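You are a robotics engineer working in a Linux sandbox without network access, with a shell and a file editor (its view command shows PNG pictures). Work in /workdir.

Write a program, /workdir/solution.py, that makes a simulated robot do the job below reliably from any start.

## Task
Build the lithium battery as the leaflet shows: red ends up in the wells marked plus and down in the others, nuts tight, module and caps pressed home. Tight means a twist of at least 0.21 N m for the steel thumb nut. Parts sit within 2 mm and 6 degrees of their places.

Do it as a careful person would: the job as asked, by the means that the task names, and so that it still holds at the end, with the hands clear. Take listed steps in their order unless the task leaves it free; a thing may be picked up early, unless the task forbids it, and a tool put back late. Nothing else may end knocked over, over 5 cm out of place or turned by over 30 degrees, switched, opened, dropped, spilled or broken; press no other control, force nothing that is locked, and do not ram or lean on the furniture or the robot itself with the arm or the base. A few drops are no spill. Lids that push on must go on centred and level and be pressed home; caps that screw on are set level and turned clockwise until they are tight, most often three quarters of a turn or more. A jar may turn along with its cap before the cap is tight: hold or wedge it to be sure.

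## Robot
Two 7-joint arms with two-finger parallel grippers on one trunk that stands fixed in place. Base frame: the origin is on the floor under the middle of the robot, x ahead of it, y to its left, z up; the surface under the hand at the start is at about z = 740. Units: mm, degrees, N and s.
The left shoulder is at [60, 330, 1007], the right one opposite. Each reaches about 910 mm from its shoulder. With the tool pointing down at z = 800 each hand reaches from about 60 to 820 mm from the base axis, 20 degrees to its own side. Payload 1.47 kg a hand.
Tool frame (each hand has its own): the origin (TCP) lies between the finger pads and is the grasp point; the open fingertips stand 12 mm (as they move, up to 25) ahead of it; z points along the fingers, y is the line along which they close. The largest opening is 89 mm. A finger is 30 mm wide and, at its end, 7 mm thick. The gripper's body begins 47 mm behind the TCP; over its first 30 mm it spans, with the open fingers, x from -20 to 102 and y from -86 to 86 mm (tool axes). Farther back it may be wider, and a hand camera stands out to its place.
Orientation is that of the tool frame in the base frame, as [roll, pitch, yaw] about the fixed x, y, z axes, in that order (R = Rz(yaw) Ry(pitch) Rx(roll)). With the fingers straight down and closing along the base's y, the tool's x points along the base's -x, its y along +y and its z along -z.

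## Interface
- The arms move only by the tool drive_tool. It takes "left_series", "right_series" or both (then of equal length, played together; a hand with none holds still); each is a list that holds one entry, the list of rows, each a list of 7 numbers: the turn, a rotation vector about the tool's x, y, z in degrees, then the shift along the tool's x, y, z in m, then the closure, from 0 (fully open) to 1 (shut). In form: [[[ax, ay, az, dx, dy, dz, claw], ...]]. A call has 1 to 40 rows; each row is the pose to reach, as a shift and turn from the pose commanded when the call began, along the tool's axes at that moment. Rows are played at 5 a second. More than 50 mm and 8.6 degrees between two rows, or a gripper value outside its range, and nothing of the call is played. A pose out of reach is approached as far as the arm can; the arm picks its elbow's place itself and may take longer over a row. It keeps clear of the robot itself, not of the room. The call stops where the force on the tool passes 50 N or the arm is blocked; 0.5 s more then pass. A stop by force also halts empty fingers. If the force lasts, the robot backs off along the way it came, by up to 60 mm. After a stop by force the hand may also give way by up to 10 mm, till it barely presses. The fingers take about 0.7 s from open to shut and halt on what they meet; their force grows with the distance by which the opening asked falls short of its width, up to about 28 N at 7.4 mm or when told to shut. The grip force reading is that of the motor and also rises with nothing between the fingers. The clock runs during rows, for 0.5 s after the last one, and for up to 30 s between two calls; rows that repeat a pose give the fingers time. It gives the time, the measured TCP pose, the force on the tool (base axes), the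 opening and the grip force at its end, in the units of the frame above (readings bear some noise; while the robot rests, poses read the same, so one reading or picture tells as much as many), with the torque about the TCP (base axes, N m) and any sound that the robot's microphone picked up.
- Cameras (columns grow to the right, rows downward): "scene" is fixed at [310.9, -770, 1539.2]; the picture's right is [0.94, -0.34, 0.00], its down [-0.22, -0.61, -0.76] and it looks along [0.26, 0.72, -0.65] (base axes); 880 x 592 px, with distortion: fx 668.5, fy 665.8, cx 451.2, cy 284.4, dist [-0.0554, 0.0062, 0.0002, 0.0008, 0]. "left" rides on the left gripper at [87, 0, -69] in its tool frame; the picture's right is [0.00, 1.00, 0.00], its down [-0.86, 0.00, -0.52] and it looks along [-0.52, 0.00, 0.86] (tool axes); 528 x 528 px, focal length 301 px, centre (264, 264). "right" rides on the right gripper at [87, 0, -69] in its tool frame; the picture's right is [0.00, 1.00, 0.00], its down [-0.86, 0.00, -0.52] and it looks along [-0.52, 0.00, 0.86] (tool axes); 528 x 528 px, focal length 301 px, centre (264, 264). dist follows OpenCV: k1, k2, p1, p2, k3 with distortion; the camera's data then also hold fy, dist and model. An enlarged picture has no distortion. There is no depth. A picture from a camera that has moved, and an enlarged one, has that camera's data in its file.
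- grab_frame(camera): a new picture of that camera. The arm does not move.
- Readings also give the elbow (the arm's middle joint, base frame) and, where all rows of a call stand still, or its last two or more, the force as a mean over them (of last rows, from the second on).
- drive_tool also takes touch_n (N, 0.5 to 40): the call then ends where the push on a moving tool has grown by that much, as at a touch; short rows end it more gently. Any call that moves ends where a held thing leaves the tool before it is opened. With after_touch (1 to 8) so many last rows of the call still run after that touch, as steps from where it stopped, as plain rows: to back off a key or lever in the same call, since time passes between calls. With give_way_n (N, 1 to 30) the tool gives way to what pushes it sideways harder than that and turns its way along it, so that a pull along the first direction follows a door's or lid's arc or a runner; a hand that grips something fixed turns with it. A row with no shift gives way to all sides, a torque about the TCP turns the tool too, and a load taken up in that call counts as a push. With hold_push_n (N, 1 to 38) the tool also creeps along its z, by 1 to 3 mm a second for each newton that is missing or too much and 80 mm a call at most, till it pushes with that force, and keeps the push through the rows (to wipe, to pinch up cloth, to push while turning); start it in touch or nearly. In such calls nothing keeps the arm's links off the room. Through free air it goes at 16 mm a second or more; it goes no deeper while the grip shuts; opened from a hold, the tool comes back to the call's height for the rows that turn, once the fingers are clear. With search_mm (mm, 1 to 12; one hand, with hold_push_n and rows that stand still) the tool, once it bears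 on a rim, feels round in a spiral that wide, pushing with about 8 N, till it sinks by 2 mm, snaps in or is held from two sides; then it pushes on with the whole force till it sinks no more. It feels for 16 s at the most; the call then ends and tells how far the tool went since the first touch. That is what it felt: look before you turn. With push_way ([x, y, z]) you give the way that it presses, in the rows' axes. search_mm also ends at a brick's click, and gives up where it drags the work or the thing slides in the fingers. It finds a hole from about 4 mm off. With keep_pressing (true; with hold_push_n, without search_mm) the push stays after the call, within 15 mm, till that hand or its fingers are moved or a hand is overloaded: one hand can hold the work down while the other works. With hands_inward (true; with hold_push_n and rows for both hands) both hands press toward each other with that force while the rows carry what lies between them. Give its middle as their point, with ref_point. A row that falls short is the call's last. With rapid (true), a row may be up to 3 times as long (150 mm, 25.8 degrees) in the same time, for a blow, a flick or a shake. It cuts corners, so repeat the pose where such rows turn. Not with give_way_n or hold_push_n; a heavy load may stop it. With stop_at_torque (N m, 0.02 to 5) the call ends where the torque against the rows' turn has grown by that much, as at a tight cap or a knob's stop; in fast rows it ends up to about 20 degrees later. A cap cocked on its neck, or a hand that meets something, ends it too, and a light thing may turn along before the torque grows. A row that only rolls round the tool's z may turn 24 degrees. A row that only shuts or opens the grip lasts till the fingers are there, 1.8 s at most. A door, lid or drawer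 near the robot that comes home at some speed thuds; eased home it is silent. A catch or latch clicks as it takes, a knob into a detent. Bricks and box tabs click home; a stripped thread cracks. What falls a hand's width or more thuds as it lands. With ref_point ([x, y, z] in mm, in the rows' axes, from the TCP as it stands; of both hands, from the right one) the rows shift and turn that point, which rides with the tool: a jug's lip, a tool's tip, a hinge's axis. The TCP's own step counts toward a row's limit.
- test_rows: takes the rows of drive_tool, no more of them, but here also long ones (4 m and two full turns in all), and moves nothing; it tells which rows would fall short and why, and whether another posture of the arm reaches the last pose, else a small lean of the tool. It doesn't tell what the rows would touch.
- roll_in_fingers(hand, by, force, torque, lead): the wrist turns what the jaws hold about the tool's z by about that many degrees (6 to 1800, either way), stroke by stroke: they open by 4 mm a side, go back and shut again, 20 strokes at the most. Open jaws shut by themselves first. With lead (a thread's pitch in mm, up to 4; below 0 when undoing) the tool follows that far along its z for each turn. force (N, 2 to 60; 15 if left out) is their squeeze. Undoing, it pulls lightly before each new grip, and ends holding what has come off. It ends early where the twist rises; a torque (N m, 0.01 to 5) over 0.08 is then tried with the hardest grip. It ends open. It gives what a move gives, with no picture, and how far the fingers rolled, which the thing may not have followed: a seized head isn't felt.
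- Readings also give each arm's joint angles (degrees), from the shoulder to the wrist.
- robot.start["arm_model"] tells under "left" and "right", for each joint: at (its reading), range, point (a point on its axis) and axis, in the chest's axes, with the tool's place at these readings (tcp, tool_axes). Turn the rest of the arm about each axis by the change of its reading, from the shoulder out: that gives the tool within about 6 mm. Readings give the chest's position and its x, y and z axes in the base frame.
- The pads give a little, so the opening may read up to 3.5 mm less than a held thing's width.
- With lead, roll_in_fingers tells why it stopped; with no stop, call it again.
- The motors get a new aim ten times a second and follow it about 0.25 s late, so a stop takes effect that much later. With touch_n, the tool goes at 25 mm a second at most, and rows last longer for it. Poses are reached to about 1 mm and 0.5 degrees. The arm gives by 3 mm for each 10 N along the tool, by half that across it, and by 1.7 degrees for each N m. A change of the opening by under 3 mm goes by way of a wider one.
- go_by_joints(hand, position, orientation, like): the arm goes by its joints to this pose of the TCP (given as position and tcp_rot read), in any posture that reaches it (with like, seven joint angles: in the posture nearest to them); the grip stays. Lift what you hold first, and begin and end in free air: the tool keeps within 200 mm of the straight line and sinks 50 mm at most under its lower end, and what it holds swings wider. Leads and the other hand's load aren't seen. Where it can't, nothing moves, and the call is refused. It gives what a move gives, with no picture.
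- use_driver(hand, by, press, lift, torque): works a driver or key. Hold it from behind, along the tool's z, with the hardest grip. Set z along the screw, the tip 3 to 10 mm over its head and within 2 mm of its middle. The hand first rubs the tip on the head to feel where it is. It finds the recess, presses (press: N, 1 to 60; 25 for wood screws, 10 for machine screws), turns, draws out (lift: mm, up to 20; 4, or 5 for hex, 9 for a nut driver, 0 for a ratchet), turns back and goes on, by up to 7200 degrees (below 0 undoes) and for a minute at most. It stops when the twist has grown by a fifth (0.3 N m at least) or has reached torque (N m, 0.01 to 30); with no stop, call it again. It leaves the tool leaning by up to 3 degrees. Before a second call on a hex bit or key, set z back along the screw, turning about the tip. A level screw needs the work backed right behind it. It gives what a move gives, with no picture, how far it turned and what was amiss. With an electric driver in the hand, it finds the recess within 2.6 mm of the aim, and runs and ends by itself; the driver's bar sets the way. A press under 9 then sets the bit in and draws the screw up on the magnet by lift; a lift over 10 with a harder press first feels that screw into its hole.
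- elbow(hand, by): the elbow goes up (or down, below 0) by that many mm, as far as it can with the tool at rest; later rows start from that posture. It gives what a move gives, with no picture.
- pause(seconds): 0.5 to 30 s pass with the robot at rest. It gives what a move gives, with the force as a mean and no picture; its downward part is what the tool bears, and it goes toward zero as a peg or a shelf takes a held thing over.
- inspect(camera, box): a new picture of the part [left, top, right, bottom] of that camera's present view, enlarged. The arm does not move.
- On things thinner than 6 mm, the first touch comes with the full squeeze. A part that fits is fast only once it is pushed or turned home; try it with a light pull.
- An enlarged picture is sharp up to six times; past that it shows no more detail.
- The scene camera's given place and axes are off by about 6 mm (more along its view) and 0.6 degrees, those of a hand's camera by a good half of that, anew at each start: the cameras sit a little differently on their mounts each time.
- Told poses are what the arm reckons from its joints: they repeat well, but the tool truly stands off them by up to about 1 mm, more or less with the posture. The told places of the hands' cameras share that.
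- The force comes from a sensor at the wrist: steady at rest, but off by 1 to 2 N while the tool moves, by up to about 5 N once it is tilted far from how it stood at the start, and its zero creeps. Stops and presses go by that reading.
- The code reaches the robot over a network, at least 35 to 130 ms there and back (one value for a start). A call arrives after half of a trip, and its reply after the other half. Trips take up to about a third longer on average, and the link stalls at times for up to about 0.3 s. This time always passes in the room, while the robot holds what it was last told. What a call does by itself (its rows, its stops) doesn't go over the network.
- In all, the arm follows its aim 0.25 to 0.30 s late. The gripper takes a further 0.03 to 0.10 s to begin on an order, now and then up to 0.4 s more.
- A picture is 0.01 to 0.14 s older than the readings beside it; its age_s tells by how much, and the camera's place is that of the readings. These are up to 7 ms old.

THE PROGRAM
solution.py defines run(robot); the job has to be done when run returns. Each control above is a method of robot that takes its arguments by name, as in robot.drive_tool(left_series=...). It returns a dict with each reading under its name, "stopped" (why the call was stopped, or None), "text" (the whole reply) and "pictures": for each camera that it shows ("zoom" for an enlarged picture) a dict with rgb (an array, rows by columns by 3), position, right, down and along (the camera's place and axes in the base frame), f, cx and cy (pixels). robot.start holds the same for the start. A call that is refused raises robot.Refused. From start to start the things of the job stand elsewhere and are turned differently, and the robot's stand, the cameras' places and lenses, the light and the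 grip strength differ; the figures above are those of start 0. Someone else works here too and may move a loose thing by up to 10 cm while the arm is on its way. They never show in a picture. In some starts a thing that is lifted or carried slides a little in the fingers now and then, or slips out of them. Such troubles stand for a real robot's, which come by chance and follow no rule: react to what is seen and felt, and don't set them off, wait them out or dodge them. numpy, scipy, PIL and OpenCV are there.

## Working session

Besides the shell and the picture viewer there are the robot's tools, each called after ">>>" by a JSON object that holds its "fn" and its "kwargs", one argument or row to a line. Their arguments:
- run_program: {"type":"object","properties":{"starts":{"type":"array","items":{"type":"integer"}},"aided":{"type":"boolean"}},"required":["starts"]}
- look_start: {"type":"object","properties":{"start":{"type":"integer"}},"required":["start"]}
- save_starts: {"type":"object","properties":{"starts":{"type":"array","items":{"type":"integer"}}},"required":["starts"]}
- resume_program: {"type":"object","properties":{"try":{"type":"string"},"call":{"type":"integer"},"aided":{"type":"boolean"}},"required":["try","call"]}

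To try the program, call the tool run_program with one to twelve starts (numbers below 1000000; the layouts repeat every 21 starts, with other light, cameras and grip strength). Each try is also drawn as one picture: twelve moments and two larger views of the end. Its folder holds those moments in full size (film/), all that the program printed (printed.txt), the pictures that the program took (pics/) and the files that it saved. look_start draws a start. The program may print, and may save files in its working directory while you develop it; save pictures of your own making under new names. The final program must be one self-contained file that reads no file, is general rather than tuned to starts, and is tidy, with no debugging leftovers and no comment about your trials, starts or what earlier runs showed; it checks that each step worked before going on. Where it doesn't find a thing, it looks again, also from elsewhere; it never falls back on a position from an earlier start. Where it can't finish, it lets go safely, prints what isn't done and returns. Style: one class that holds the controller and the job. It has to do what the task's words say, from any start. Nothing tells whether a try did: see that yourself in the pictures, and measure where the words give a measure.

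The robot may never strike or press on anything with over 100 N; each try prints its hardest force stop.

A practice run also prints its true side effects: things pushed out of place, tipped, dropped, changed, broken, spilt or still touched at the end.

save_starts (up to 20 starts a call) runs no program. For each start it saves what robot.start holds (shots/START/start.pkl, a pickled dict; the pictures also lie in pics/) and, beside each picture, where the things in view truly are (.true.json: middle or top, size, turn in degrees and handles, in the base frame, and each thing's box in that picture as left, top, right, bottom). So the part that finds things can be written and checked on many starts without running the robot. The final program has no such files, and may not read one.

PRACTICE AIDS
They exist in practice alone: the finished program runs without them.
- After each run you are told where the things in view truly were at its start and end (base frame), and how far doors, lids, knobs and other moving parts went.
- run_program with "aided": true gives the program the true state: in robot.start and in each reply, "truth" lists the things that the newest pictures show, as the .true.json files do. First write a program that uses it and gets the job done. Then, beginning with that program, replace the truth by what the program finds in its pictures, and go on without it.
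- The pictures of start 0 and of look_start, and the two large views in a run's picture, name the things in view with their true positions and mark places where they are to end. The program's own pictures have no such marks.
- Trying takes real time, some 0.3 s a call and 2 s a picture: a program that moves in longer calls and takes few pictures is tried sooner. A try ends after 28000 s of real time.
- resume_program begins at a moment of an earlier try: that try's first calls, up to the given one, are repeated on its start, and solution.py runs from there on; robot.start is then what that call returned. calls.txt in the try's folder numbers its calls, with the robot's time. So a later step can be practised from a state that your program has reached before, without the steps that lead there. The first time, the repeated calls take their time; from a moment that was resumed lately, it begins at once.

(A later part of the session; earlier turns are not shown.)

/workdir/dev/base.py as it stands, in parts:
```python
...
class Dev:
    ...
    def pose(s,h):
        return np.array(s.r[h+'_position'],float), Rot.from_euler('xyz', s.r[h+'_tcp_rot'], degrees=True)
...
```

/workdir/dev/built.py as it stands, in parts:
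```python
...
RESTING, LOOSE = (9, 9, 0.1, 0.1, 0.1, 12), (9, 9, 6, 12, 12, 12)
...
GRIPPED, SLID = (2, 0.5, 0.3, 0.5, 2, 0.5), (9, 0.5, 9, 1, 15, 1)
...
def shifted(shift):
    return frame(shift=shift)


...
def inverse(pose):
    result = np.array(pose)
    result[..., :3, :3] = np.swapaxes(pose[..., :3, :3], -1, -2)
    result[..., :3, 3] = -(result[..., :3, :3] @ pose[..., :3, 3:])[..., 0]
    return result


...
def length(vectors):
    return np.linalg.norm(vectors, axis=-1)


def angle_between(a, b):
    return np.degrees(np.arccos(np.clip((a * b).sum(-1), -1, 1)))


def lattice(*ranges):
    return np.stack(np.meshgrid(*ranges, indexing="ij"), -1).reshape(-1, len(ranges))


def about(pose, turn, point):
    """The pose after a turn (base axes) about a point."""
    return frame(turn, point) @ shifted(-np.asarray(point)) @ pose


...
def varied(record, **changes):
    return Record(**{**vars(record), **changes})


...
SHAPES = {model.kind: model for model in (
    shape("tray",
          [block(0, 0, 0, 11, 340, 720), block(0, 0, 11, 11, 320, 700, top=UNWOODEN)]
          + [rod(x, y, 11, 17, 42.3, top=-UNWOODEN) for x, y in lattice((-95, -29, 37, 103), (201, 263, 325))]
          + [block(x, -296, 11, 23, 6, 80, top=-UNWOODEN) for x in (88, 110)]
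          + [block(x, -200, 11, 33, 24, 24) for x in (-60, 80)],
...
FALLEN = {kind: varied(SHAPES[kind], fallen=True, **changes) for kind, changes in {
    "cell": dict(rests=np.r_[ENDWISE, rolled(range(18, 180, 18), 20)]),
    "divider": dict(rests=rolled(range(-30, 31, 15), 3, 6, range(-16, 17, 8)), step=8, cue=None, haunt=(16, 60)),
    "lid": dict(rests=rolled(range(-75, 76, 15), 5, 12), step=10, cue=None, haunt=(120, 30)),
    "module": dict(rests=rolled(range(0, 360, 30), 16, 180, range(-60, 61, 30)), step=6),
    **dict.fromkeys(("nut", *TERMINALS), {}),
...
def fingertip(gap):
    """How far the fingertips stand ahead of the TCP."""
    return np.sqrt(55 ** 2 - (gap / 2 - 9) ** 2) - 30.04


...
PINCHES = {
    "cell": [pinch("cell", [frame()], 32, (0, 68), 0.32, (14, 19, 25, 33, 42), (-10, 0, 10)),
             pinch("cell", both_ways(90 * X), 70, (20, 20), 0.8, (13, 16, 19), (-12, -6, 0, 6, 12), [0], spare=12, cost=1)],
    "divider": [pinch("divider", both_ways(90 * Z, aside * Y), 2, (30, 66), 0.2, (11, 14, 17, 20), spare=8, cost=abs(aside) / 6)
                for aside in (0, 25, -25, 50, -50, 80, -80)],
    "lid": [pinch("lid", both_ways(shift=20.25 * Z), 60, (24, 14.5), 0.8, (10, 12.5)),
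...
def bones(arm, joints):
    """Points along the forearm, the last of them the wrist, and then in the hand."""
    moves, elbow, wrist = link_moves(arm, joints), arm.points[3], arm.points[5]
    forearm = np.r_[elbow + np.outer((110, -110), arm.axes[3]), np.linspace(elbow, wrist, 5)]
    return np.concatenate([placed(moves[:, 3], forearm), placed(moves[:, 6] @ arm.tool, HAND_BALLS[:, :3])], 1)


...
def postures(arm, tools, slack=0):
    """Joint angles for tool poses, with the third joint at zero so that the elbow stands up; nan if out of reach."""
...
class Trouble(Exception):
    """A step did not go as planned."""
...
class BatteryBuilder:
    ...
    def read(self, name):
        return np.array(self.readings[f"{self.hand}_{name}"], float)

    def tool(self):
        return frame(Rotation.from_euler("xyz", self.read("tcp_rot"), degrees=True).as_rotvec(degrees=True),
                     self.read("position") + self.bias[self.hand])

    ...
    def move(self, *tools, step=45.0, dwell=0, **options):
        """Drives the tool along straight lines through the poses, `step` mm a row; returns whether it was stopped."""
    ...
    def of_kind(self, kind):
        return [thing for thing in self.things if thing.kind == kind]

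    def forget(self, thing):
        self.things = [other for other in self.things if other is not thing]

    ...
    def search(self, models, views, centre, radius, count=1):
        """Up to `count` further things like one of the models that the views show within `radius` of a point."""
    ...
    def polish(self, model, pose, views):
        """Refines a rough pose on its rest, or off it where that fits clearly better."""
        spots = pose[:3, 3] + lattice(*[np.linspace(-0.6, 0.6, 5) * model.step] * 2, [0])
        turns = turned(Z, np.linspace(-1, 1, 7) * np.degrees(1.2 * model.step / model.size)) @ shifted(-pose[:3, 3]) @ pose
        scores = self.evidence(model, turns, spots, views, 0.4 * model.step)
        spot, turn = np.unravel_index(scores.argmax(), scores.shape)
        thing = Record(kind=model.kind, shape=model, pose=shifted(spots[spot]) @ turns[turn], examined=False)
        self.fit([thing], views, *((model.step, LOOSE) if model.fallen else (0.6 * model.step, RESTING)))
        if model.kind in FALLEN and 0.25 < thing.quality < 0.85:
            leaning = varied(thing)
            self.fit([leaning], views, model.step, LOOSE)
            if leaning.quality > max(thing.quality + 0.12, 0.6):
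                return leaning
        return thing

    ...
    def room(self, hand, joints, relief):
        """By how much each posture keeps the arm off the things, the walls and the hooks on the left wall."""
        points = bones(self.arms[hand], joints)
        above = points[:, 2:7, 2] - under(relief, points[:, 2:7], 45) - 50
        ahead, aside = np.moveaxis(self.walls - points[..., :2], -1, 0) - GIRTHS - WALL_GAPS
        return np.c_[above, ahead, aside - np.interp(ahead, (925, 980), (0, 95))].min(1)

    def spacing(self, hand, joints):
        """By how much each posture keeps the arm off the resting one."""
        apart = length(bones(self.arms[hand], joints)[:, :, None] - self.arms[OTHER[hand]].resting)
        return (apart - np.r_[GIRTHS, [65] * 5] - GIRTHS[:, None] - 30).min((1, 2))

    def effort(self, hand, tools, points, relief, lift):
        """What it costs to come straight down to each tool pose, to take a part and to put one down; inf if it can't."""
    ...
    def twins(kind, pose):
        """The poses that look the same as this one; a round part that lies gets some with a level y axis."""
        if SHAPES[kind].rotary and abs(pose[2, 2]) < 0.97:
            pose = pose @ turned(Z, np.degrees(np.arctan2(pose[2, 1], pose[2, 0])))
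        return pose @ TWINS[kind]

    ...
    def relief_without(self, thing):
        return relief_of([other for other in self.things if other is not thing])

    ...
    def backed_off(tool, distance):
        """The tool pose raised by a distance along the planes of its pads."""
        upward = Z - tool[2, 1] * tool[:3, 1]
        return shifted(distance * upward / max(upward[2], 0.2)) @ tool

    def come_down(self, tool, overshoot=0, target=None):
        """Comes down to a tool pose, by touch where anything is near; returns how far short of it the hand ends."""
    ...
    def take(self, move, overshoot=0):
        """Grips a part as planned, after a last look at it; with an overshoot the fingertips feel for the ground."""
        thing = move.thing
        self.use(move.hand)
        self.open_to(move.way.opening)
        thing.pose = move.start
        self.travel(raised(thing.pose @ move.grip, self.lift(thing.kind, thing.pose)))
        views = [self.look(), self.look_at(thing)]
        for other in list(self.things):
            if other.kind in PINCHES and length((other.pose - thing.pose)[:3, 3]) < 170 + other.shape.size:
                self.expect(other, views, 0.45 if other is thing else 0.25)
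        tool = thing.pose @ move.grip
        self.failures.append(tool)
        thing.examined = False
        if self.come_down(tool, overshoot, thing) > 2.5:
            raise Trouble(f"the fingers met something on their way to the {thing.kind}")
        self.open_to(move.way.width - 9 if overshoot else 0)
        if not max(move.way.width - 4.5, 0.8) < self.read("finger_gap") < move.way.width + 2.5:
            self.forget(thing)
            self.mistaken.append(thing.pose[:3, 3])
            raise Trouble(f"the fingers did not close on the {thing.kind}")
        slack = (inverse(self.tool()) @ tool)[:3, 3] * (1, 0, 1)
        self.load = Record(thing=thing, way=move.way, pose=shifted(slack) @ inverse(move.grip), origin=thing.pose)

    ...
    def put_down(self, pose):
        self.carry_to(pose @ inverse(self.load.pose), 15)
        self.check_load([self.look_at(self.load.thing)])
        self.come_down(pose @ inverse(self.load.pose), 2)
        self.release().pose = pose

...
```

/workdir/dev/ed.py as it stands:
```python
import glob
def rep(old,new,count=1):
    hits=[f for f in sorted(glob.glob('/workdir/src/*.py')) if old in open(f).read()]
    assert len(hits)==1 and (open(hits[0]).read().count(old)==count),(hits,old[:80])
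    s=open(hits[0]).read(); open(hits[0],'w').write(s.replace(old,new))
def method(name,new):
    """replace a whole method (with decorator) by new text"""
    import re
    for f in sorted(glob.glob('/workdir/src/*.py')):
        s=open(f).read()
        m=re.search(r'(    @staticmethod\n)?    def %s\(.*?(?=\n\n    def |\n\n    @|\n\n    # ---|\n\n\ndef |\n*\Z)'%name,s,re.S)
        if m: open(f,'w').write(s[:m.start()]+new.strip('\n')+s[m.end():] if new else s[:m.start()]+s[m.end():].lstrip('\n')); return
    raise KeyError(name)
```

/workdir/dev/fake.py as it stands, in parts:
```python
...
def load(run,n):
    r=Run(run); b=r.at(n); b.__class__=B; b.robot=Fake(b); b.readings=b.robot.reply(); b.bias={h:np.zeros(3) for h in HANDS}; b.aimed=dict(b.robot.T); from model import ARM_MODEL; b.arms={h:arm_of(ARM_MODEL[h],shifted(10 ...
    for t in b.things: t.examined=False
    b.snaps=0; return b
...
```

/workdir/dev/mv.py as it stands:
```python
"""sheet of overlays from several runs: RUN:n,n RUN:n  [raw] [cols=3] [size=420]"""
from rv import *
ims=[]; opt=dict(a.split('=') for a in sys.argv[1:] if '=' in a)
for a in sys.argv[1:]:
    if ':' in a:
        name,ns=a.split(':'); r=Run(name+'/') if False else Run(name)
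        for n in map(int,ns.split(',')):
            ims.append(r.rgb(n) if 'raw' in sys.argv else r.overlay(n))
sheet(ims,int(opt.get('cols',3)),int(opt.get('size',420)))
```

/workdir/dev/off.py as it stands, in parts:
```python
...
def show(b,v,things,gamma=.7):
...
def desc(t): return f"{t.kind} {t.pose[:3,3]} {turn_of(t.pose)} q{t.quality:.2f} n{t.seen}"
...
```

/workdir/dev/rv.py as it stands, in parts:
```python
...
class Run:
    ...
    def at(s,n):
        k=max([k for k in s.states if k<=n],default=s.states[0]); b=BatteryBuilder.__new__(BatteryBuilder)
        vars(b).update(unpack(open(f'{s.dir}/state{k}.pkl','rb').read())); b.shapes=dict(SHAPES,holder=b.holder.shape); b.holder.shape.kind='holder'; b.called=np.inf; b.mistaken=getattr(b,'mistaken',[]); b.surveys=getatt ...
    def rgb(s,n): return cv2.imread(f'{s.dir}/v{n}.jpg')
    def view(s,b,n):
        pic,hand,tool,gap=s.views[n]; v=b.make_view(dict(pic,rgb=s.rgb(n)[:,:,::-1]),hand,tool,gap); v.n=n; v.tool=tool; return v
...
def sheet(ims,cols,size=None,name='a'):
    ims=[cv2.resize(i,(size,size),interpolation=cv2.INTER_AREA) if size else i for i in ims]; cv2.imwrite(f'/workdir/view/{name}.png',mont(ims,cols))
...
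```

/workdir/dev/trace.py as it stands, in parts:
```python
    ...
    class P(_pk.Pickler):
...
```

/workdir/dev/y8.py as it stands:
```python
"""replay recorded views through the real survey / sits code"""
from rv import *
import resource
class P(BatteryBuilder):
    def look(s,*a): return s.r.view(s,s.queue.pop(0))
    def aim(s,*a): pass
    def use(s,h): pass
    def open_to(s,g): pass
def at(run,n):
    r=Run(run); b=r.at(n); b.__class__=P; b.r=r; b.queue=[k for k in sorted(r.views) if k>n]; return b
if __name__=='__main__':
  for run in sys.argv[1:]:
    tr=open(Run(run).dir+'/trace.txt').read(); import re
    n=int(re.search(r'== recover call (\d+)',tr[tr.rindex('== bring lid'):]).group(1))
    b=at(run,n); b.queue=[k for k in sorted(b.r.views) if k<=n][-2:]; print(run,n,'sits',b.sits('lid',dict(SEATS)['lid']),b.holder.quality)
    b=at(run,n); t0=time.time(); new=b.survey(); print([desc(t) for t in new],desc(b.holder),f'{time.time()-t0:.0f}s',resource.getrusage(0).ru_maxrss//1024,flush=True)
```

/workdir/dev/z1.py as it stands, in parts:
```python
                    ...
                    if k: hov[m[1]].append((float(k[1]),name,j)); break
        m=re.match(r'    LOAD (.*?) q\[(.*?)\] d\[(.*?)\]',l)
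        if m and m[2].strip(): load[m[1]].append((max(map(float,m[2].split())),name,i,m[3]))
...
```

```bash
cd /workdir; grep "#460" runs/030_start203/trace.txt | cut -c190-420; sed -n 355,362p runs/030_start203/trace.txt | cut -c1-170; sed -n 378,395p runs/030_start203/trace.txt | grep -v follow | cut -c1-170; echo; grep -h "LOAD" runs/030_start*/trace.txt | awk -F'q\\[' '{split($2,a,"]"); n=split(a[1],q," "); m=0; for(i=1;i<=n;i++) if(q[i]>m) m=q[i]; if(m<0.6) print $0}' | cut -c1-110; grep -c LOAD runs/030_start*/trace.txt | tr '\n' ' '; cd dev; python3 mv.py 030_192:352,358,359,364,368,411 raw cols=3 size=400
```

```text
m leant on something, up to 13 N | stops so far: 1
  #443 t772 l go_by [626.4 374.6 898.8] g69.6 F[ 0.1  0.2 -0.2] Mz0.00   
    search nut v[442, 445] 0.8s: [591.8 400.6 753.5] t90 q0.85 n136
    search nut+ v[442, 445] 0.8s: [591.8 400.6 753.5] t90 q0.85 n136
EXAMINED nut [591.8 400.6 753.5] t90 q0.85
PLAN nut right final=False cost15.4 [ 395. -418.  755.]->[519. 368. 751.] lean 39/52 w27.2 grip[ 1.8 -0.  25.5] 4.5s
  #446 t781 l go_by [ 500.4  346.1 1240.2] g69.6 F[ 0.2  0.  -0.7] Mz-0.01   
  #447 t782 r drive1 [ 499.7 -346.8 1240.4] g37.6 F[ 0.2 -0.2  0.5] Mz0.00   
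  #448 t785 r go_by [ 389.7 -432.5  919.5] g37.6 F[ 0.1 -0.5  0.4] Mz-0.02   
  #462 t818 r drive21 [611.6 198.6 784.2] g28.0 F[ 0.6 -0.2  0.2] Mz0.02   stops so far: 1
  #463 t823 r drive21 [598.6 -62.1 794.8] g28.0 F[ 0.4  0.  -0.1] Mz-0.01   stops so far: 1
  #464 t828 r drive21 [ 522.3 -288.5  809.7] g28.0 F[0.3 0.2 0. ] Mz-0.01   stops so far: 1
  #465 t832 r drive20 [ 390.9 -434.2  791.6] g28.0 F[ 0.2 -0.2 -0.2] Mz-0.02   stops so far: 1
    JOINTS [-26.2   7.7 -10.1 144.4  49.   53.9   8.3]
  #466 t834 r pause [ 390.8 -434.   791.7] g28.0 F[ 0.1  0.  -0.2] Mz-0.03 {'seconds': 0.5}  stops so far: 1
    LOAD nut q[0.68 0.54 0.12] d[0. 0. 0.] r[0. 0. 0.] v[467]
  #468 t835 r drive1 [ 386.8 -434.   791.7] g28.0 F[ 0.4  0.1 -0.2] Mz0.00   stops so far: 1
  #469 t837 r drive5 [ 391.  -433.9  775.7] g28.0 F[0.4 0.3 0.6] Mz0.00 {'touch_n': 4} STOP stopped in row 5 (right hand): the force on the to stops so far: 1
  #470 t838 r drive1 [ 391.  -433.9  775.7] g36.8 F[0.3 0.4 0.3] Mz-0.01   stops so far: 1
  #471 t839 r drive4 [ 382.9 -434.4  918.9] g36.8 F[0.4 0.  0.3] Mz0.00   stops so far: 1
  #472 t840 r drive1 [ 383.3 -434.5  919.4] g88.8 F[0.3 0.1 0.4] Mz-0.02   stops so far: 1
  #473 t843 r go_by [ 574.  -235.9 1146.1] g88.8 F[0.1 0.3 0.3] Mz0.00   stops so far: 1
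  #474 t844 r pause [ 573.9 -236.4 1145.9] g88.8 F[ 0.3 -0.1  0.4] Mz0.00 {'seconds': 0.5}  stops so far: 1
  #480 t848 r go_by [ 428.6 -275.7 1177.4] g88.8 F[0.1 0.5 0.1] Mz0.02   stops so far: 1
  #481 t849 r pause [ 428.7 -276.2 1177.6] g88.8 F[0.1 0.3 0.2] Mz0.02 {'seconds': 0.5}  stops so far: 1
  #487 t853 r go_by [ 500.  -346.9 1239.9] g88.8 F[0.2 0.1 0.4] Mz0.00   stops so far: 1
  #488 t854 l drive1 [ 500.1  346.  1240.2] g88.8 F[ 0.2  0.  -0.3] Mz0.00   stops so far: 1

    LOAD divider q[] d[0. 0. 0.] r[0. 0. 0.] v[472, 473]
    LOAD cell q[0.23 0.14 0.1  0.21] d[0. 0. 0.] r[0. 0. 0.] v[237, 238]
    LOAD cell q[0.23 0.14 0.09 0.23] d[0. 0. 0.] r[0. 0. 0.] v[243, 244]
    LOAD cell q[0.23 0.15 0.09 0.22] d[0. 0. 0.] r[0. 0. 0.] v[249, 250]
    LOAD cell q[0.22 0.15 0.11 0.23] d[0. 0. 0.] r[0. 0. 0.] v[255, 256]
    LOAD cell q[0.21 0.18 0.1  0.22] d[0. 0. 0.] r[0. 0. 0.] v[261, 262]
    LOAD cell q[0.15 0.19 0.13 0.22] d[0. 0. 0.] r[0. 0. 0.] v[267, 268]
    LOAD cell q[0.22 0.12 0.2  0.26] d[0. 0. 0.] r[0. 0. 0.] v[274]
    LOAD divider q[] d[0. 0. 0.] r[0. 0. 0.] v[817, 818]
    LOAD cell q[0.05 0.15 0.16 0.14] d[0. 0. 0.] r[0. 0. 0.] v[358, 359]
    LOAD divider q[] d[0. 0. 0.] r[0. 0. 0.] v[402, 403]
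    LOAD cell q[0.14 0.08 0.2  0.27] d[0. 0. 0.] r[0. 0. 0.] v[99, 100]
    LOAD cell q[0.08 0.09 0.23 0.3 ] d[0. 0. 0.] r[0. 0. 0.] v[103, 104]
    LOAD cell q[0.06 0.05 0.21 0.24] d[0. 0. 0.] r[0. 0. 0.] v[107, 108]
    LOAD cell q[0.12 0.23 0.25 0.29] d[0. 0. 0.] r[0. 0. 0.] v[113, 114]
    LOAD cell q[0.14 0.28 0.12 0.34] d[0. 0. 0.] r[0. 0. 0.] v[119, 120]
    LOAD cell q[0.11 0.32 0.12 0.29] d[0. 0. 0.] r[0. 0. 0.] v[125, 126]
    LOAD cell q[0.12 0.28 0.09 0.34] d[0. 0. 0.] r[0. 0. 0.] v[131, 132]
    LOAD cell q[0.24 0.24 0.09 0.35] d[0. 0. 0.] r[0. 0. 0.] v[137, 138]
    LOAD divider q[] d[0. 0. 0.] r[0. 0. 0.] v[530, 531]
    LOAD cell q[0.2  0.25 0.28 0.55] d[0. 0. 0.] r[0. 0. 0.] v[177, 178]
    LOAD cell q[0.23 0.09 0.08 0.23] d[0. 0. 0.] r[0. 0. 0.] v[395, 396]
    LOAD cell q[0.21 0.09 0.05 0.28] d[0. 0. 0.] r[0. 0. 0.] v[401, 402]
    LOAD cell q[0.18 0.12 0.07 0.3 ] d[0. 0. 0.] r[0. 0. 0.] v[407, 408]
    LOAD cell q[0.23 0.07 0.07 0.28] d[0. 0. 0.] r[0. 0. 0.] v[413, 414]
    LOAD divider q[] d[0. 0. 0.] r[0. 0. 0.] v[735, 736]
    LOAD black cap q[0.55 0.   0.3 ] d[0. 0. 0.] r[0. 0. 0.] v[1131, 1132]
    LOAD divider q[] d[0. 0. 0.] r[0. 0. 0.] v[418, 419]
    LOAD divider q[] d[0. 0. 0.] r[0. 0. 0.] v[401, 402]
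    LOAD divider q[] d[0. 0. 0.] r[0. 0. 0.] v[448, 449]
    LOAD divider q[] d[0. 0. 0.] r[0. 0. 0.] v[424, 425]
    LOAD module q[0.58 0.38 0.03] d[0. 0. 0.] r[0. 0. 0.] v[809, 810]
    LOAD divider q[] d[0. 0. 0.] r[0. 0. 0.] v[399, 400]
    LOAD divider q[] d[0. 0. 0.] r[0. 0. 0.] v[351, 352]
runs/030_start189/trace.txt:27 runs/030_start190/trace.txt:33 runs/030_start192/trace.txt:13 runs/030_start194/trace.txt:23 runs/030_start196/trace.txt:35 runs/030_start197/trace.txt:37 runs/030_start199/trace.txt:31 runs/030_start203/trace.txt:28 runs/030_start204/trace.txt:24 runs/030_start206/trace.txt:25 runs/030_start207/trace.txt:23 runs/030_start209/trace.txt:20 
```

View /workdir/view/a.png

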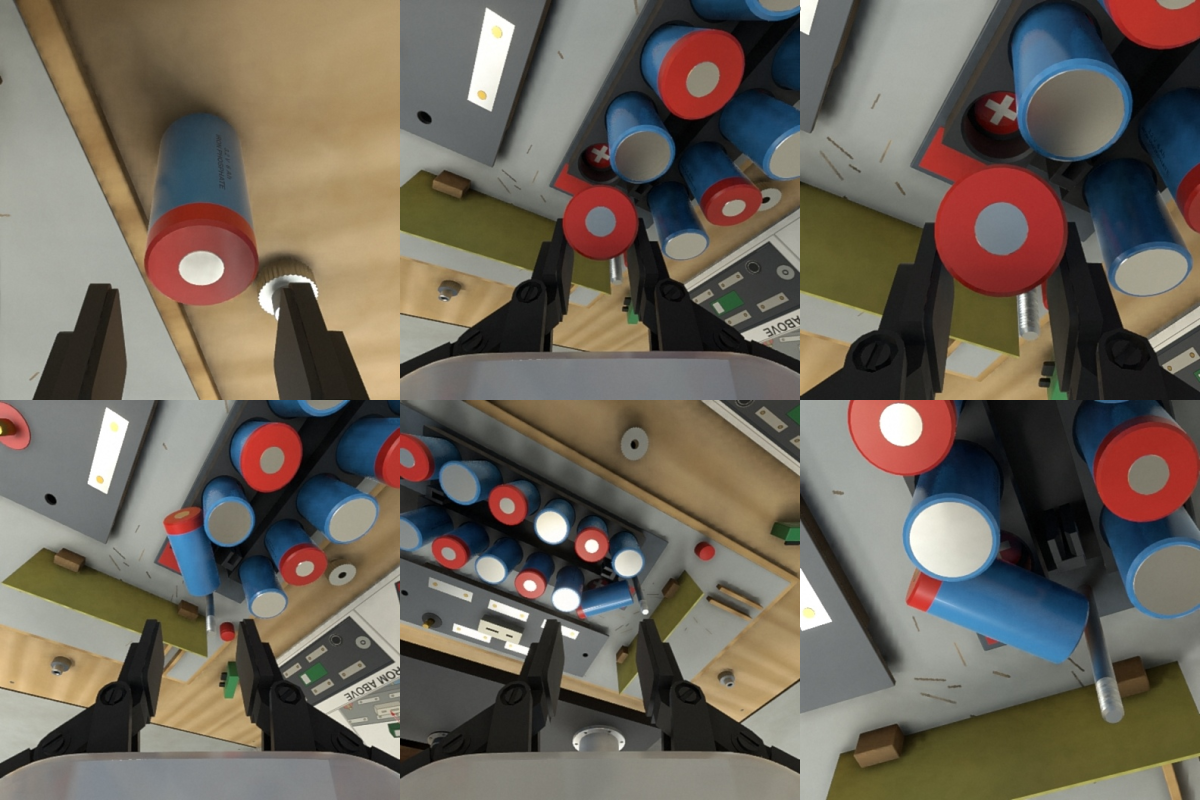

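```bash
cd /workdir; grep "search divider" runs/030_start*/trace.txt | grep "v\[3[0-9]" | cut -c6-120; grep -H "LOAD" runs/02[79]_start*/trace.txt | grep -v divider | awk -F'q\\[' '{split($2,a,"]"); n=split(a[1],q," "); m=0; for(i=1;i<=n;i++) if(q[i]>m) m=q[i]; if(m<0.5) print $0}' | cut -c6-120 | head -20; grep -n "def check_load" -A10 dev/trace.py | cut -c1-220; cd dev; python3 - <<'E'
from rv import *
r=Run('030_203'); b=r.at(460); j=np.array(b.readings['right_joint angles']); print(j,b.readings['right_elbow'],b.readings['right_position'],b.readings['left_elbow']); arm=b.arms['right']; print(bones(arm,j[None])[0].round()); P=postures(arm,b.tool(),5); print(P.round(), bones(arm,P[None])[0][:7].round()); rel=b.relief_without(b.load.thing if b.load else None); print(b.room('right',j[None],rel),b.room('right',P[None],rel),b.spacing('right',j[None]))
r=Run('030_196'); b=r.at(397); print([(t.kind,t.pose[:3,3].round().tolist(),round(t.pose[2,2],1)) for t in b.things if t.kind=='cell']); b=r.at(408); print(b.tool().round(2))
ims=[Run(a).rgb(n) for a,n in (('030_190',238),('030_196',100),('030_197',178),('030_197',396),('030_196',401),('030_196',414))]; sheet(ims,3,400)
E
```

```text
030_start189/trace.txt:    search divider v[34, 35, 36] 11.3s: [ 520.7 -239.3  784. ] t0 q0.91 n415
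030_start190/trace.txt:    search divider v[34, 35, 36] 10.6s: [ 519.7 -240.   784. ] t0 q0.91 n415
030_start192/trace.txt:    search divider v[34, 35, 36] 15.3s: [ 444.7 -237.8  784. ] t0 q0.58 n401
030_start194/trace.txt:    search divider v[34, 35, 36] 10.4s: [ 519.4 -239.   784. ] t0 q0.95 n418
030_start196/trace.txt:    search divider v[34, 35, 36] 10.3s: [ 618.5 -288.5  784. ] t0 q0.87 n390
030_start197/trace.txt:    search divider v[34, 35, 36] 11.1s: [ 420.3 -239.2  784. ] t0 q0.96 n418
030_start199/trace.txt:    search divider v[34, 35, 36] 11.0s: [ 520.3 -288.8  784. ] t0 q0.95 n400
030_start203/trace.txt:    search divider v[34, 35, 36] 11.5s: [ 420.7 -239.7  784. ] t0 q0.97 n413
030_start204/trace.txt:    search divider v[34, 35, 36] 10.6s: [ 620.3 -188.6  784. ] t0 q0.93 n407
030_start206/trace.txt:    search divider v[34, 35, 36] 10.8s: [ 618.1 -239.8  784. ] t0 q0.92 n409
030_start207/trace.txt:    search divider v[34, 35, 36] 11.2s: [ 521.3 -189.   784. ] t0 q0.97 n411
030_start209/trace.txt:    search divider v[34, 35, 36] 10.9s: [ 569.9 -138.3  784. ] t0 q0.92 n467
027_start177/trace.txt:    LOAD cell q[0.23 0.28 0.03 0.46] d[0. 0. 0.] r[0. 0. 0.] v[363]
029_start107/trace.txt:    LOAD cell q[0.45 0.17 0.48] d[0. 0. 0.] r[0. 0. 0.] v[122, 123]
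029_start107/trace.txt:    LOAD cell q[0.14 0.1  0.14 0.24] d[0. 0. 0.] r[0. 0. 0.] v[154]
029_start112/trace.txt:    LOAD cell q[0.49 0.26 0.15] d[0. 0. 0.] r[0. 0. 0.] v[177]
61:    def check_load(self, views):
62-        t = self.load.thing; before = t.pose; self._qs = []; super().check_load(views)
63-        _pk.dump(('follow', [v.n for v in views], t.kind, before, t.pose, dict(self.mount)), self._fits)
64-        _log(f"    LOAD {t.kind} q{np.array(self._qs)} d{(t.pose - before)[:3, 3].round(1)} r{turn_of(t.pose @ inverse(before)).round(1)} v{[v.n for v in views]}")
65-    def fit(self, things, *a, **k):
66-        super().fit(things, *a, **k); self._qs = getattr(self, '_qs', [])[-5:] + [things[0].quality]
67-    def search(self, model, views, *a):
68-        kind = model[0].kind + '+' * (model[0].step < 3.5) + '*' * model[-1].fallen; t0 = _tm.process_time(); r = super().search(model, views, *a)
69-        _log(f"    search {kind} v{[v.n for v in views][:3]} {_tm.process_time() - t0:.1f}s:", '; '.join(f"{t.pose[:3,3].round(1)} t{angle_between(t.pose[:3,2], Z):.0f} q{t.quality:.2f} n{t.seen}{'*' * t.shape.fallen}
70-    def plan(self, things, *a, **k):
71-        t0 = _tm.process_time(); m = super().plan(things, *a, **k); A, B = m.start @ m.grip, m.end @ m.grip; self._target = m.thingTraceback (most recent call last):
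  File "<stdin>", line 2, in <module>
AttributeError: 'BatteryBuilder' object has no attribute 'readings'. Did you mean: 'bearing'?
```

View /workdir/view/a.png

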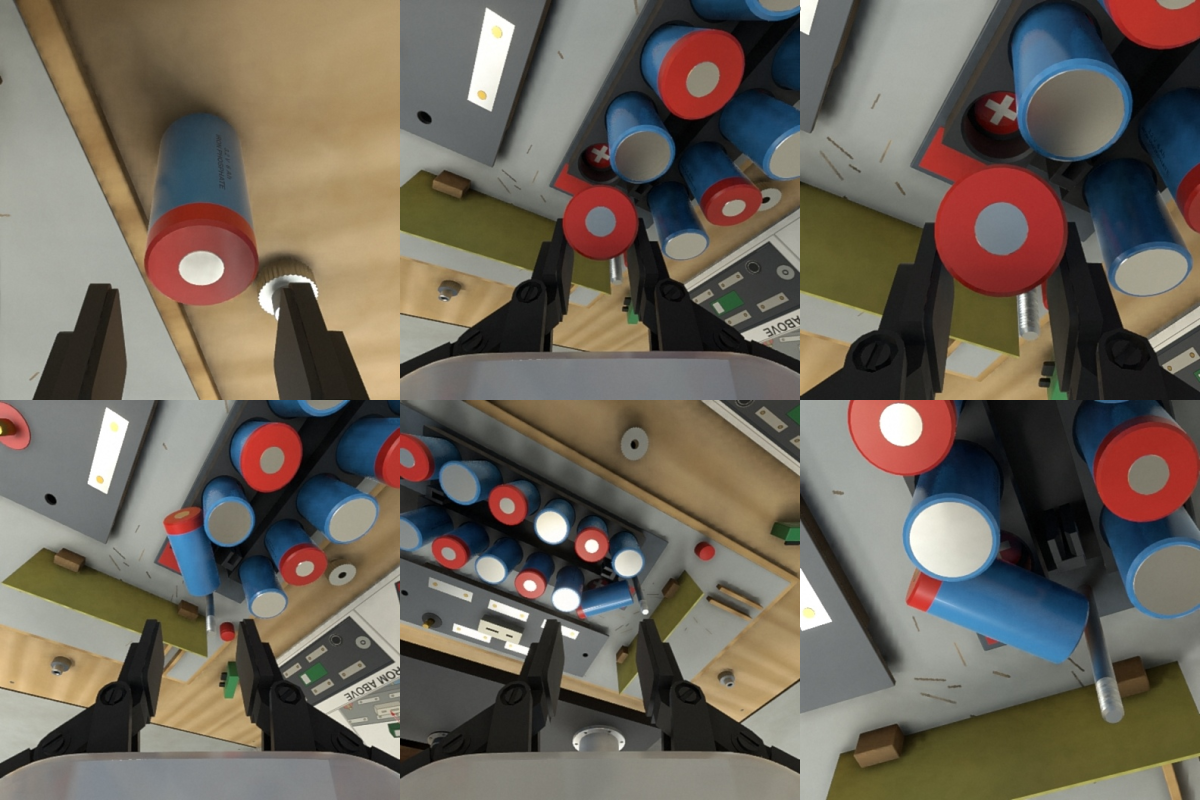

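```bash
cd /workdir/dev; cat > e51.py <<'E'
from ed import *
method('check_load','''
    def check_load(self, views):
        """Sees how the part sits in the fingers: as it was gripped, slid down a little, or swung round between the pads.

        The divider shows only its edge and is taken to sit as it was gripped.
        """
        thing, tool = self.load.thing, self.tool()
        if thing.kind == "divider":
            return
        self.forget(thing)
        trials = [varied(thing, pose=self.backed_off(tool, -drop) @ self.load.pose) for drop in (0, 4, 8)]
        for trial in trials:
            self.fit([trial], views, 3, GRIPPED, tool)
        best = max(trials, key=lambda trial: trial.quality + 0.1 * (trial is trials[0]))
        if best.quality < 0.45:
            pivot = (fingertip(self.load.way.width) - 10) * Z
            trials = [varied(thing, pose=tool @ shifted(slide * Z) @ about(self.load.pose, angle * Y, pivot))
                      for angle, slide in lattice(np.arange(-96, 97, 12), (0, 10))]
            for trial in trials:
                self.fit([trial], views, 8, SLID, tool)
            best = max(trials, key=lambda trial: trial.quality * (trial.seen >= 16))
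        self.things.append(thing)
        if best.seen >= 16 and best.quality > 0.7:
            swing = angle_between(best.pose[:3, 2], thing.pose[:3, 2])
            thing.pose, self.load.pose = best.pose, inverse(tool) @ best.pose
            if swing > 12:
                self.load.origin = self.refuge()
                raise Trouble(f"the {thing.kind} has swung round in the fingers")

    def refuge(self):
        """A pose nearby in which the load can be set down the way that it sits in the fingers now."""
        thing, relief = self.load.thing, self.relief_without(self.load.thing)
        parks = [self.twins(thing.kind, park) for park in self.parks(thing.kind, relief, thing.pose[:3, 3])]
        poses = np.concatenate([*parks, [self.load.origin]])
        tools = poses @ inverse(self.load.pose)
        costs = self.effort(self.hand, tools, self.load.way.points, relief, 60)[1] + length((poses - thing.pose)[:, :3, 3]) / 200
        return poses[costs.argmin()] if costs.min() < np.inf else self.load.origin
''')
rep('''        if model.kind in FALLEN and 0.25 < thing.quality < 0.85:
''','''        if model.kind == "divider" and 0.4 < thing.quality < 0.85:
            slid = [varied(thing, pose=thing.pose @ shifted(slide * Y)) for slide in (-30, -20, -10, 10, 20, 30)]
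            for trial in slid:
                self.fit([trial], views, 6, LOOSE if model.fallen else RESTING)
            thing = max([thing, *slid], key=lambda trial: trial.merit)
        if model.kind in FALLEN and 0.25 < thing.quality < 0.85:
''')
E
python3 e51.py; python3 -c "import off"; cat > z27.py <<'E'
from y8 import *
import re
ims=[]
for run,ns in (('030_192',(358,359)),('030_190',(237,238)),('030_196',(99,100)),('030_197',(177,178)),('030_197',(395,396)),('030_190',(274,))):
    b=at(run,ns[0]); f=[f for f in b.r.follows if f[0]==list(ns) and f[1]=='cell'][0]; b.mount=f[4]; views=[b.r.view(b,n) for n in ns]; T=views[0].tool; b.hand=views[0].hand; b.tool=lambda:T
    tr=open(b.r.dir+'/trace.txt').read(); tr=tr[:tr.index(f'v{list(ns)}')]; pl=re.findall(r'PLAN cell.*',tr)[-1]; p=np.array(re.search(r'\[(.*?)\]',pl)[1].split(),float)
    t=min(b.of_kind('cell'),key=lambda t:length(t.pose[:3,3]-p)); o=t.pose; t.pose=f[2]; b.load=Record(thing=t,way=PINCHES['cell']['w70' in pl],pose=inverse(T)@f[2],origin=o); before=b.load.pose; t0=time.time(); qs=[]
    fit=b.fit
    def spy(th,*a,**k): fit(th,*a,**k); qs.append(th[0].quality)
    b.fit=spy
    try: b.check_load(views); s='ok'
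    except Trouble as e: s=str(e)
    G=b.load.origin@inverse(b.load.pose)
    print(run,pl[5:],'\n   ',s,f'best {max(qs):.2f} swing {angle_between(before[:3,2],b.load.pose[:3,2]):.0f}',(b.load.pose-before)[:3,3].round(),'->',b.load.origin[:3,3].round(),b.load.origin[2,2].round(),f'lean {angle_between(G[:3,2],-Z):.0f} {time.time()-t0:.1f}s',flush=True)
    ims.append(show(b,views[-1],[t]))
sheet(ims,3,400)
E
cat > z28.py <<'E'
from y8 import *
b=at('030_192',80); b.things=[t for t in b.things if t.kind in('holder','lid','tray','leaflet')]; views=[b.r.view(b,n) for n in sorted(b.r.views) if n>=34][:20]; t0=time.time()
print([desc(t) for t in b.search([SHAPES['divider']],views,(430,-39),(270,500))],time.time()-t0)
E
(timeout 100 python3 z27.py &  timeout 100 python3 z28.py 2>&1 | cut -c1-330; wait)
```

```text
030_192 cell right final=True cost5.1 [ 447. -428.  775.]->[ 451. -139.  795.] lean 8/7 w32 grip[13.2 -0.  39.2] 0.8s 
    the cell has swung round in the fingers best 0.96 swing 48 [ -8.   0. -10.] -> [ 582. -487.  775.] 1.0 lean 40 0.9s
030_190 cell right final=True cost3.4 [480. 161. 786.]->[553.  60. 795.] lean 0/0 w32 grip[-0.  -0.  25.5] 4.0s 
    ok best 0.41 swing 0 [0. 0. 0.] -> [480. 161. 786.] -1.0 lean 0 0.6s
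030_196 cell left final=True cost4.2 [695. 327. 775.]->[717.  11. 795.] lean 7/7 w32 grip[-1.8 -0.  16.2] 6.2s 
    the cell has swung round in the fingers best 0.87 swing 58 [-19.   0.  12.] -> [479. 361. 756.] 0.0 lean 25 0.8s
030_197 cell left final=True cost3.2 [447. 225. 786.]->[519. -58. 795.] lean 0/0 w32 grip[-0.  -0.  25.5] 5.3s 
    the cell has swung round in the fingers best 0.81 swing 15 [-6.  0.  7.] -> [ 551. -218.  786.] -1.0 lean 15 0.9s
030_197 cell left final=True cost3.2 [380. 288. 786.]->[452.  62. 795.] lean 0/0 w32 grip[-0.  -0.  25.5] 3.4s 
    ok best 0.68 swing 0 [0. 0. 0.] -> [380. 288. 786.] -1.0 lean 0 0.7s
030_190 cell right final=True cost3.4 [480. 161. 786.]->[553.  60. 795.] lean 0/0 w32 grip[-0.  -0.  25.5] 4.0s 
    ok best 0.51 swing 0 [0. 0. 0.] -> [414. 161. 786.] -1.0 lean 0 0.4s
['divider [ 421.04 -237.65  784.04] [  0.     0.01 -90.28] q0.87 n414'] 11.53268027305603
```

View /workdir/view/a.png

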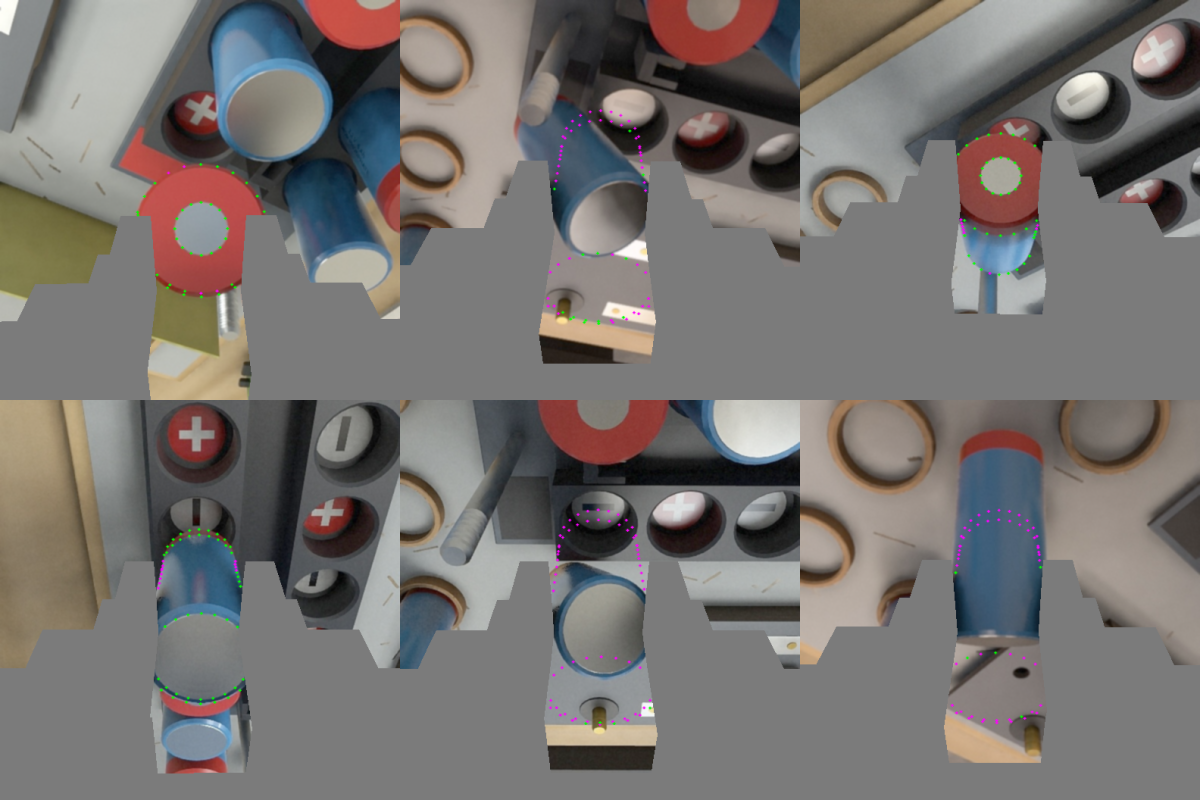

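```bash
cd /workdir/dev; cat > e52.py <<'E'
from ed import *
method('check_load','''
    def check_load(self, views):
        """Sees how the part sits in the fingers: as it was gripped, slid down a little, or askew.

        The divider shows only its edge and is taken to sit as it was gripped.
        """
        load, thing, tool = self.load, self.load.thing, self.tool()
        if thing.kind == "divider" or load.askew:
            return
        drops = [self.backed_off(tool, -drop) @ load.pose for drop in (0, 4, 8, 15)]
        trials = self.fit_load(drops[:3], views, 3, GRIPPED)
        best = plain = max(trials, key=lambda trial: trial.quality + 0.1 * (trial is trials[0]))
        if plain.quality < 0.45:
            pivot = (fingertip(load.way.width) - 10) * Z
            swings = [tool @ shifted(slide * Z) @ about(load.pose, angle * Y, pivot)
                      for angle, slide in lattice(np.arange(-96, 97, 12), (0, 10))]
            best = max(self.fit_load(swings, views, 8, SLID), key=lambda trial: trial.quality * (trial.seen >= 16))
        if best.seen >= 16 and best.quality > 0.7:
            thing.pose, load.askew = best.pose, angle_between(best.pose[:3, 2], thing.pose[:3, 2]) > 12
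        elif plain.seen >= 16 and plain.quality < 0.35:
            thing.pose, load.askew = drops[-1], True
        load.pose = inverse(tool) @ thing.pose
        if load.askew:
            load.origin = self.refuge()
            raise Trouble(f"the {thing.kind} hangs askew in the fingers")

    def fit_load(self, poses, views, reach, doubt):
        """Fits of the load that start from each of the poses."""
        thing = self.load.thing
        trials = [varied(thing, pose=pose) for pose in poses]
        self.forget(thing)
        for trial in trials:
            self.fit([trial], views, reach, doubt, self.tool())
        self.things.append(thing)
        return trials
''')
rep('''        self.load = Record(thing=thing, way=move.way, pose=shifted(slack) @ inverse(move.grip), origin=thing.pose)''',
'''        self.load = Record(thing=thing, way=move.way, pose=shifted(slack) @ inverse(move.grip), origin=thing.pose,
                           askew=False)''')
rep('''        self.come_down(pose @ inverse(self.load.pose), 2)
''','''        self.come_down(pose @ inverse(self.load.pose), 20 if self.load.askew else 2)
''')
E
python3 e52.py; python3 -c "import off"; sed -i 's/origin=o)/origin=o,askew=False)/' z27.py; timeout 100 python3 z27.py | grep -v PLAN | grep best; python3 - <<'E'
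from rv import *
r=Run('030_196'); b=r.at(397); print([(t.pose[:3,3].round().tolist(),round(t.pose[2,2],1)) for t in b.things if t.kind=='cell']); 
ims=[Run(a).rgb(n) for a,n in (('030_196',401),('030_196',405),('030_196',414))]
r=Run('030_203'); b=r.at(460); print(b.aimed['right'].round(2),[(t.kind,t.pose[:3,3].round().tolist()) for t in b.things]); arm=b.arms['right']; P=postures(arm,b.aimed['right'],5); print(P.round(), bones(arm,P[None])[0].round().tolist()); print(b.spacing('right',P[None]))
sheet(ims,3,400)
E
ls ../runs/030_start203/film; grep -h "LOAD cell" ../runs/030_start19[067]/trace.txt | awk -F'd\\[' '{split($2,a,"]"); split(a[1],q," "); if (q[3]<-1.5) printf "%s ", q[3]}'; grep -h JOINTS ../runs/030_start*/trace.txt | tr -d '[]' | awk '{v=$4<0?-$4:$4; h[int(v/10)]++} END{for(k in h) print k*10,h[k]}' | sort -n | tr '\n' ';'
```

```text
    the cell hangs askew in the fingers best 0.96 swing 48 [ -8.   0. -10.] -> [ 582. -487.  775.] 1.0 lean 40 0.8s
    the cell hangs askew in the fingers best 0.41 swing 0 [ 0.  0. 15.] -> [480. 161. 786.] -1.0 lean 0 0.8s
    the cell hangs askew in the fingers best 0.87 swing 58 [-19.   0.  12.] -> [479. 361. 756.] 0.0 lean 25 0.7s
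    the cell hangs askew in the fingers best 0.81 swing 15 [-6.  0.  7.] -> [ 551. -218.  786.] -1.0 lean 15 0.8s
    the cell hangs askew in the fingers best 0.68 swing 0 [-0. -0. 15.] -> [595. 352. 775.] -1.0 lean 0 0.8s
    the cell hangs askew in the fingers best 0.51 swing 0 [-0. -0. 15.] -> [414. 161. 786.] -1.0 lean 0 0.5s
[([709.0, 116.0, 775.0], np.float64(0.0)), ([682.0, 162.0, 773.0], np.float64(0.2))]
[[  0.06   1.     0.01 532.43]
 [  0.61  -0.04   0.79 335.06]
 [  0.79  -0.04  -0.62 788.18]
 [  0.     0.     0.     1.  ]] [('holder', [485.0, -37.0, 751.0]), ('tray', [411.0, -37.0, 740.0]), ('leaflet', [669.0, -19.0, 741.0]), ('module', [451.0, -411.0, 766.0]), ('red cap', [576.0, -212.0, 760.0]), ('black cap', [553.0, -340.0, 761.0]), ('nut', [533.0, 356.0, 774.0]), ('nut', [592.0, 401.0, 753.0])]
[ 50.  67.   0.  57.  71.  31. -92.] [[160.0, -36.0, 1072.0], [330.0, -176.0, 1072.0], [245.0, -106.0, 1072.0], [297.0, -43.0, 1041.0], [349.0, 20.0, 1009.0], [402.0, 83.0, 977.0], [454.0, 146.0, 945.0], [530.0, 154.0, 930.0], [531.0, 233.0, 869.0], [533.0, 340.0, 786.0], [537.0, 331.0, 913.0], [597.0, 285.0, 823.0], [467.0, 291.0, 828.0]]
[193.5]
00_0s.png
01_48s.png
02_99s.png
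03_144s.png
04_234s.png
05_378s.png
06_593s.png
07_772s.png
08_952s.png
09_1114s.png
10_1375s.png
11_1686s.png
-11.8 -4. -8.7 -5.7 0 35;10 105;20 65;30 29;40 5;50 1;
```

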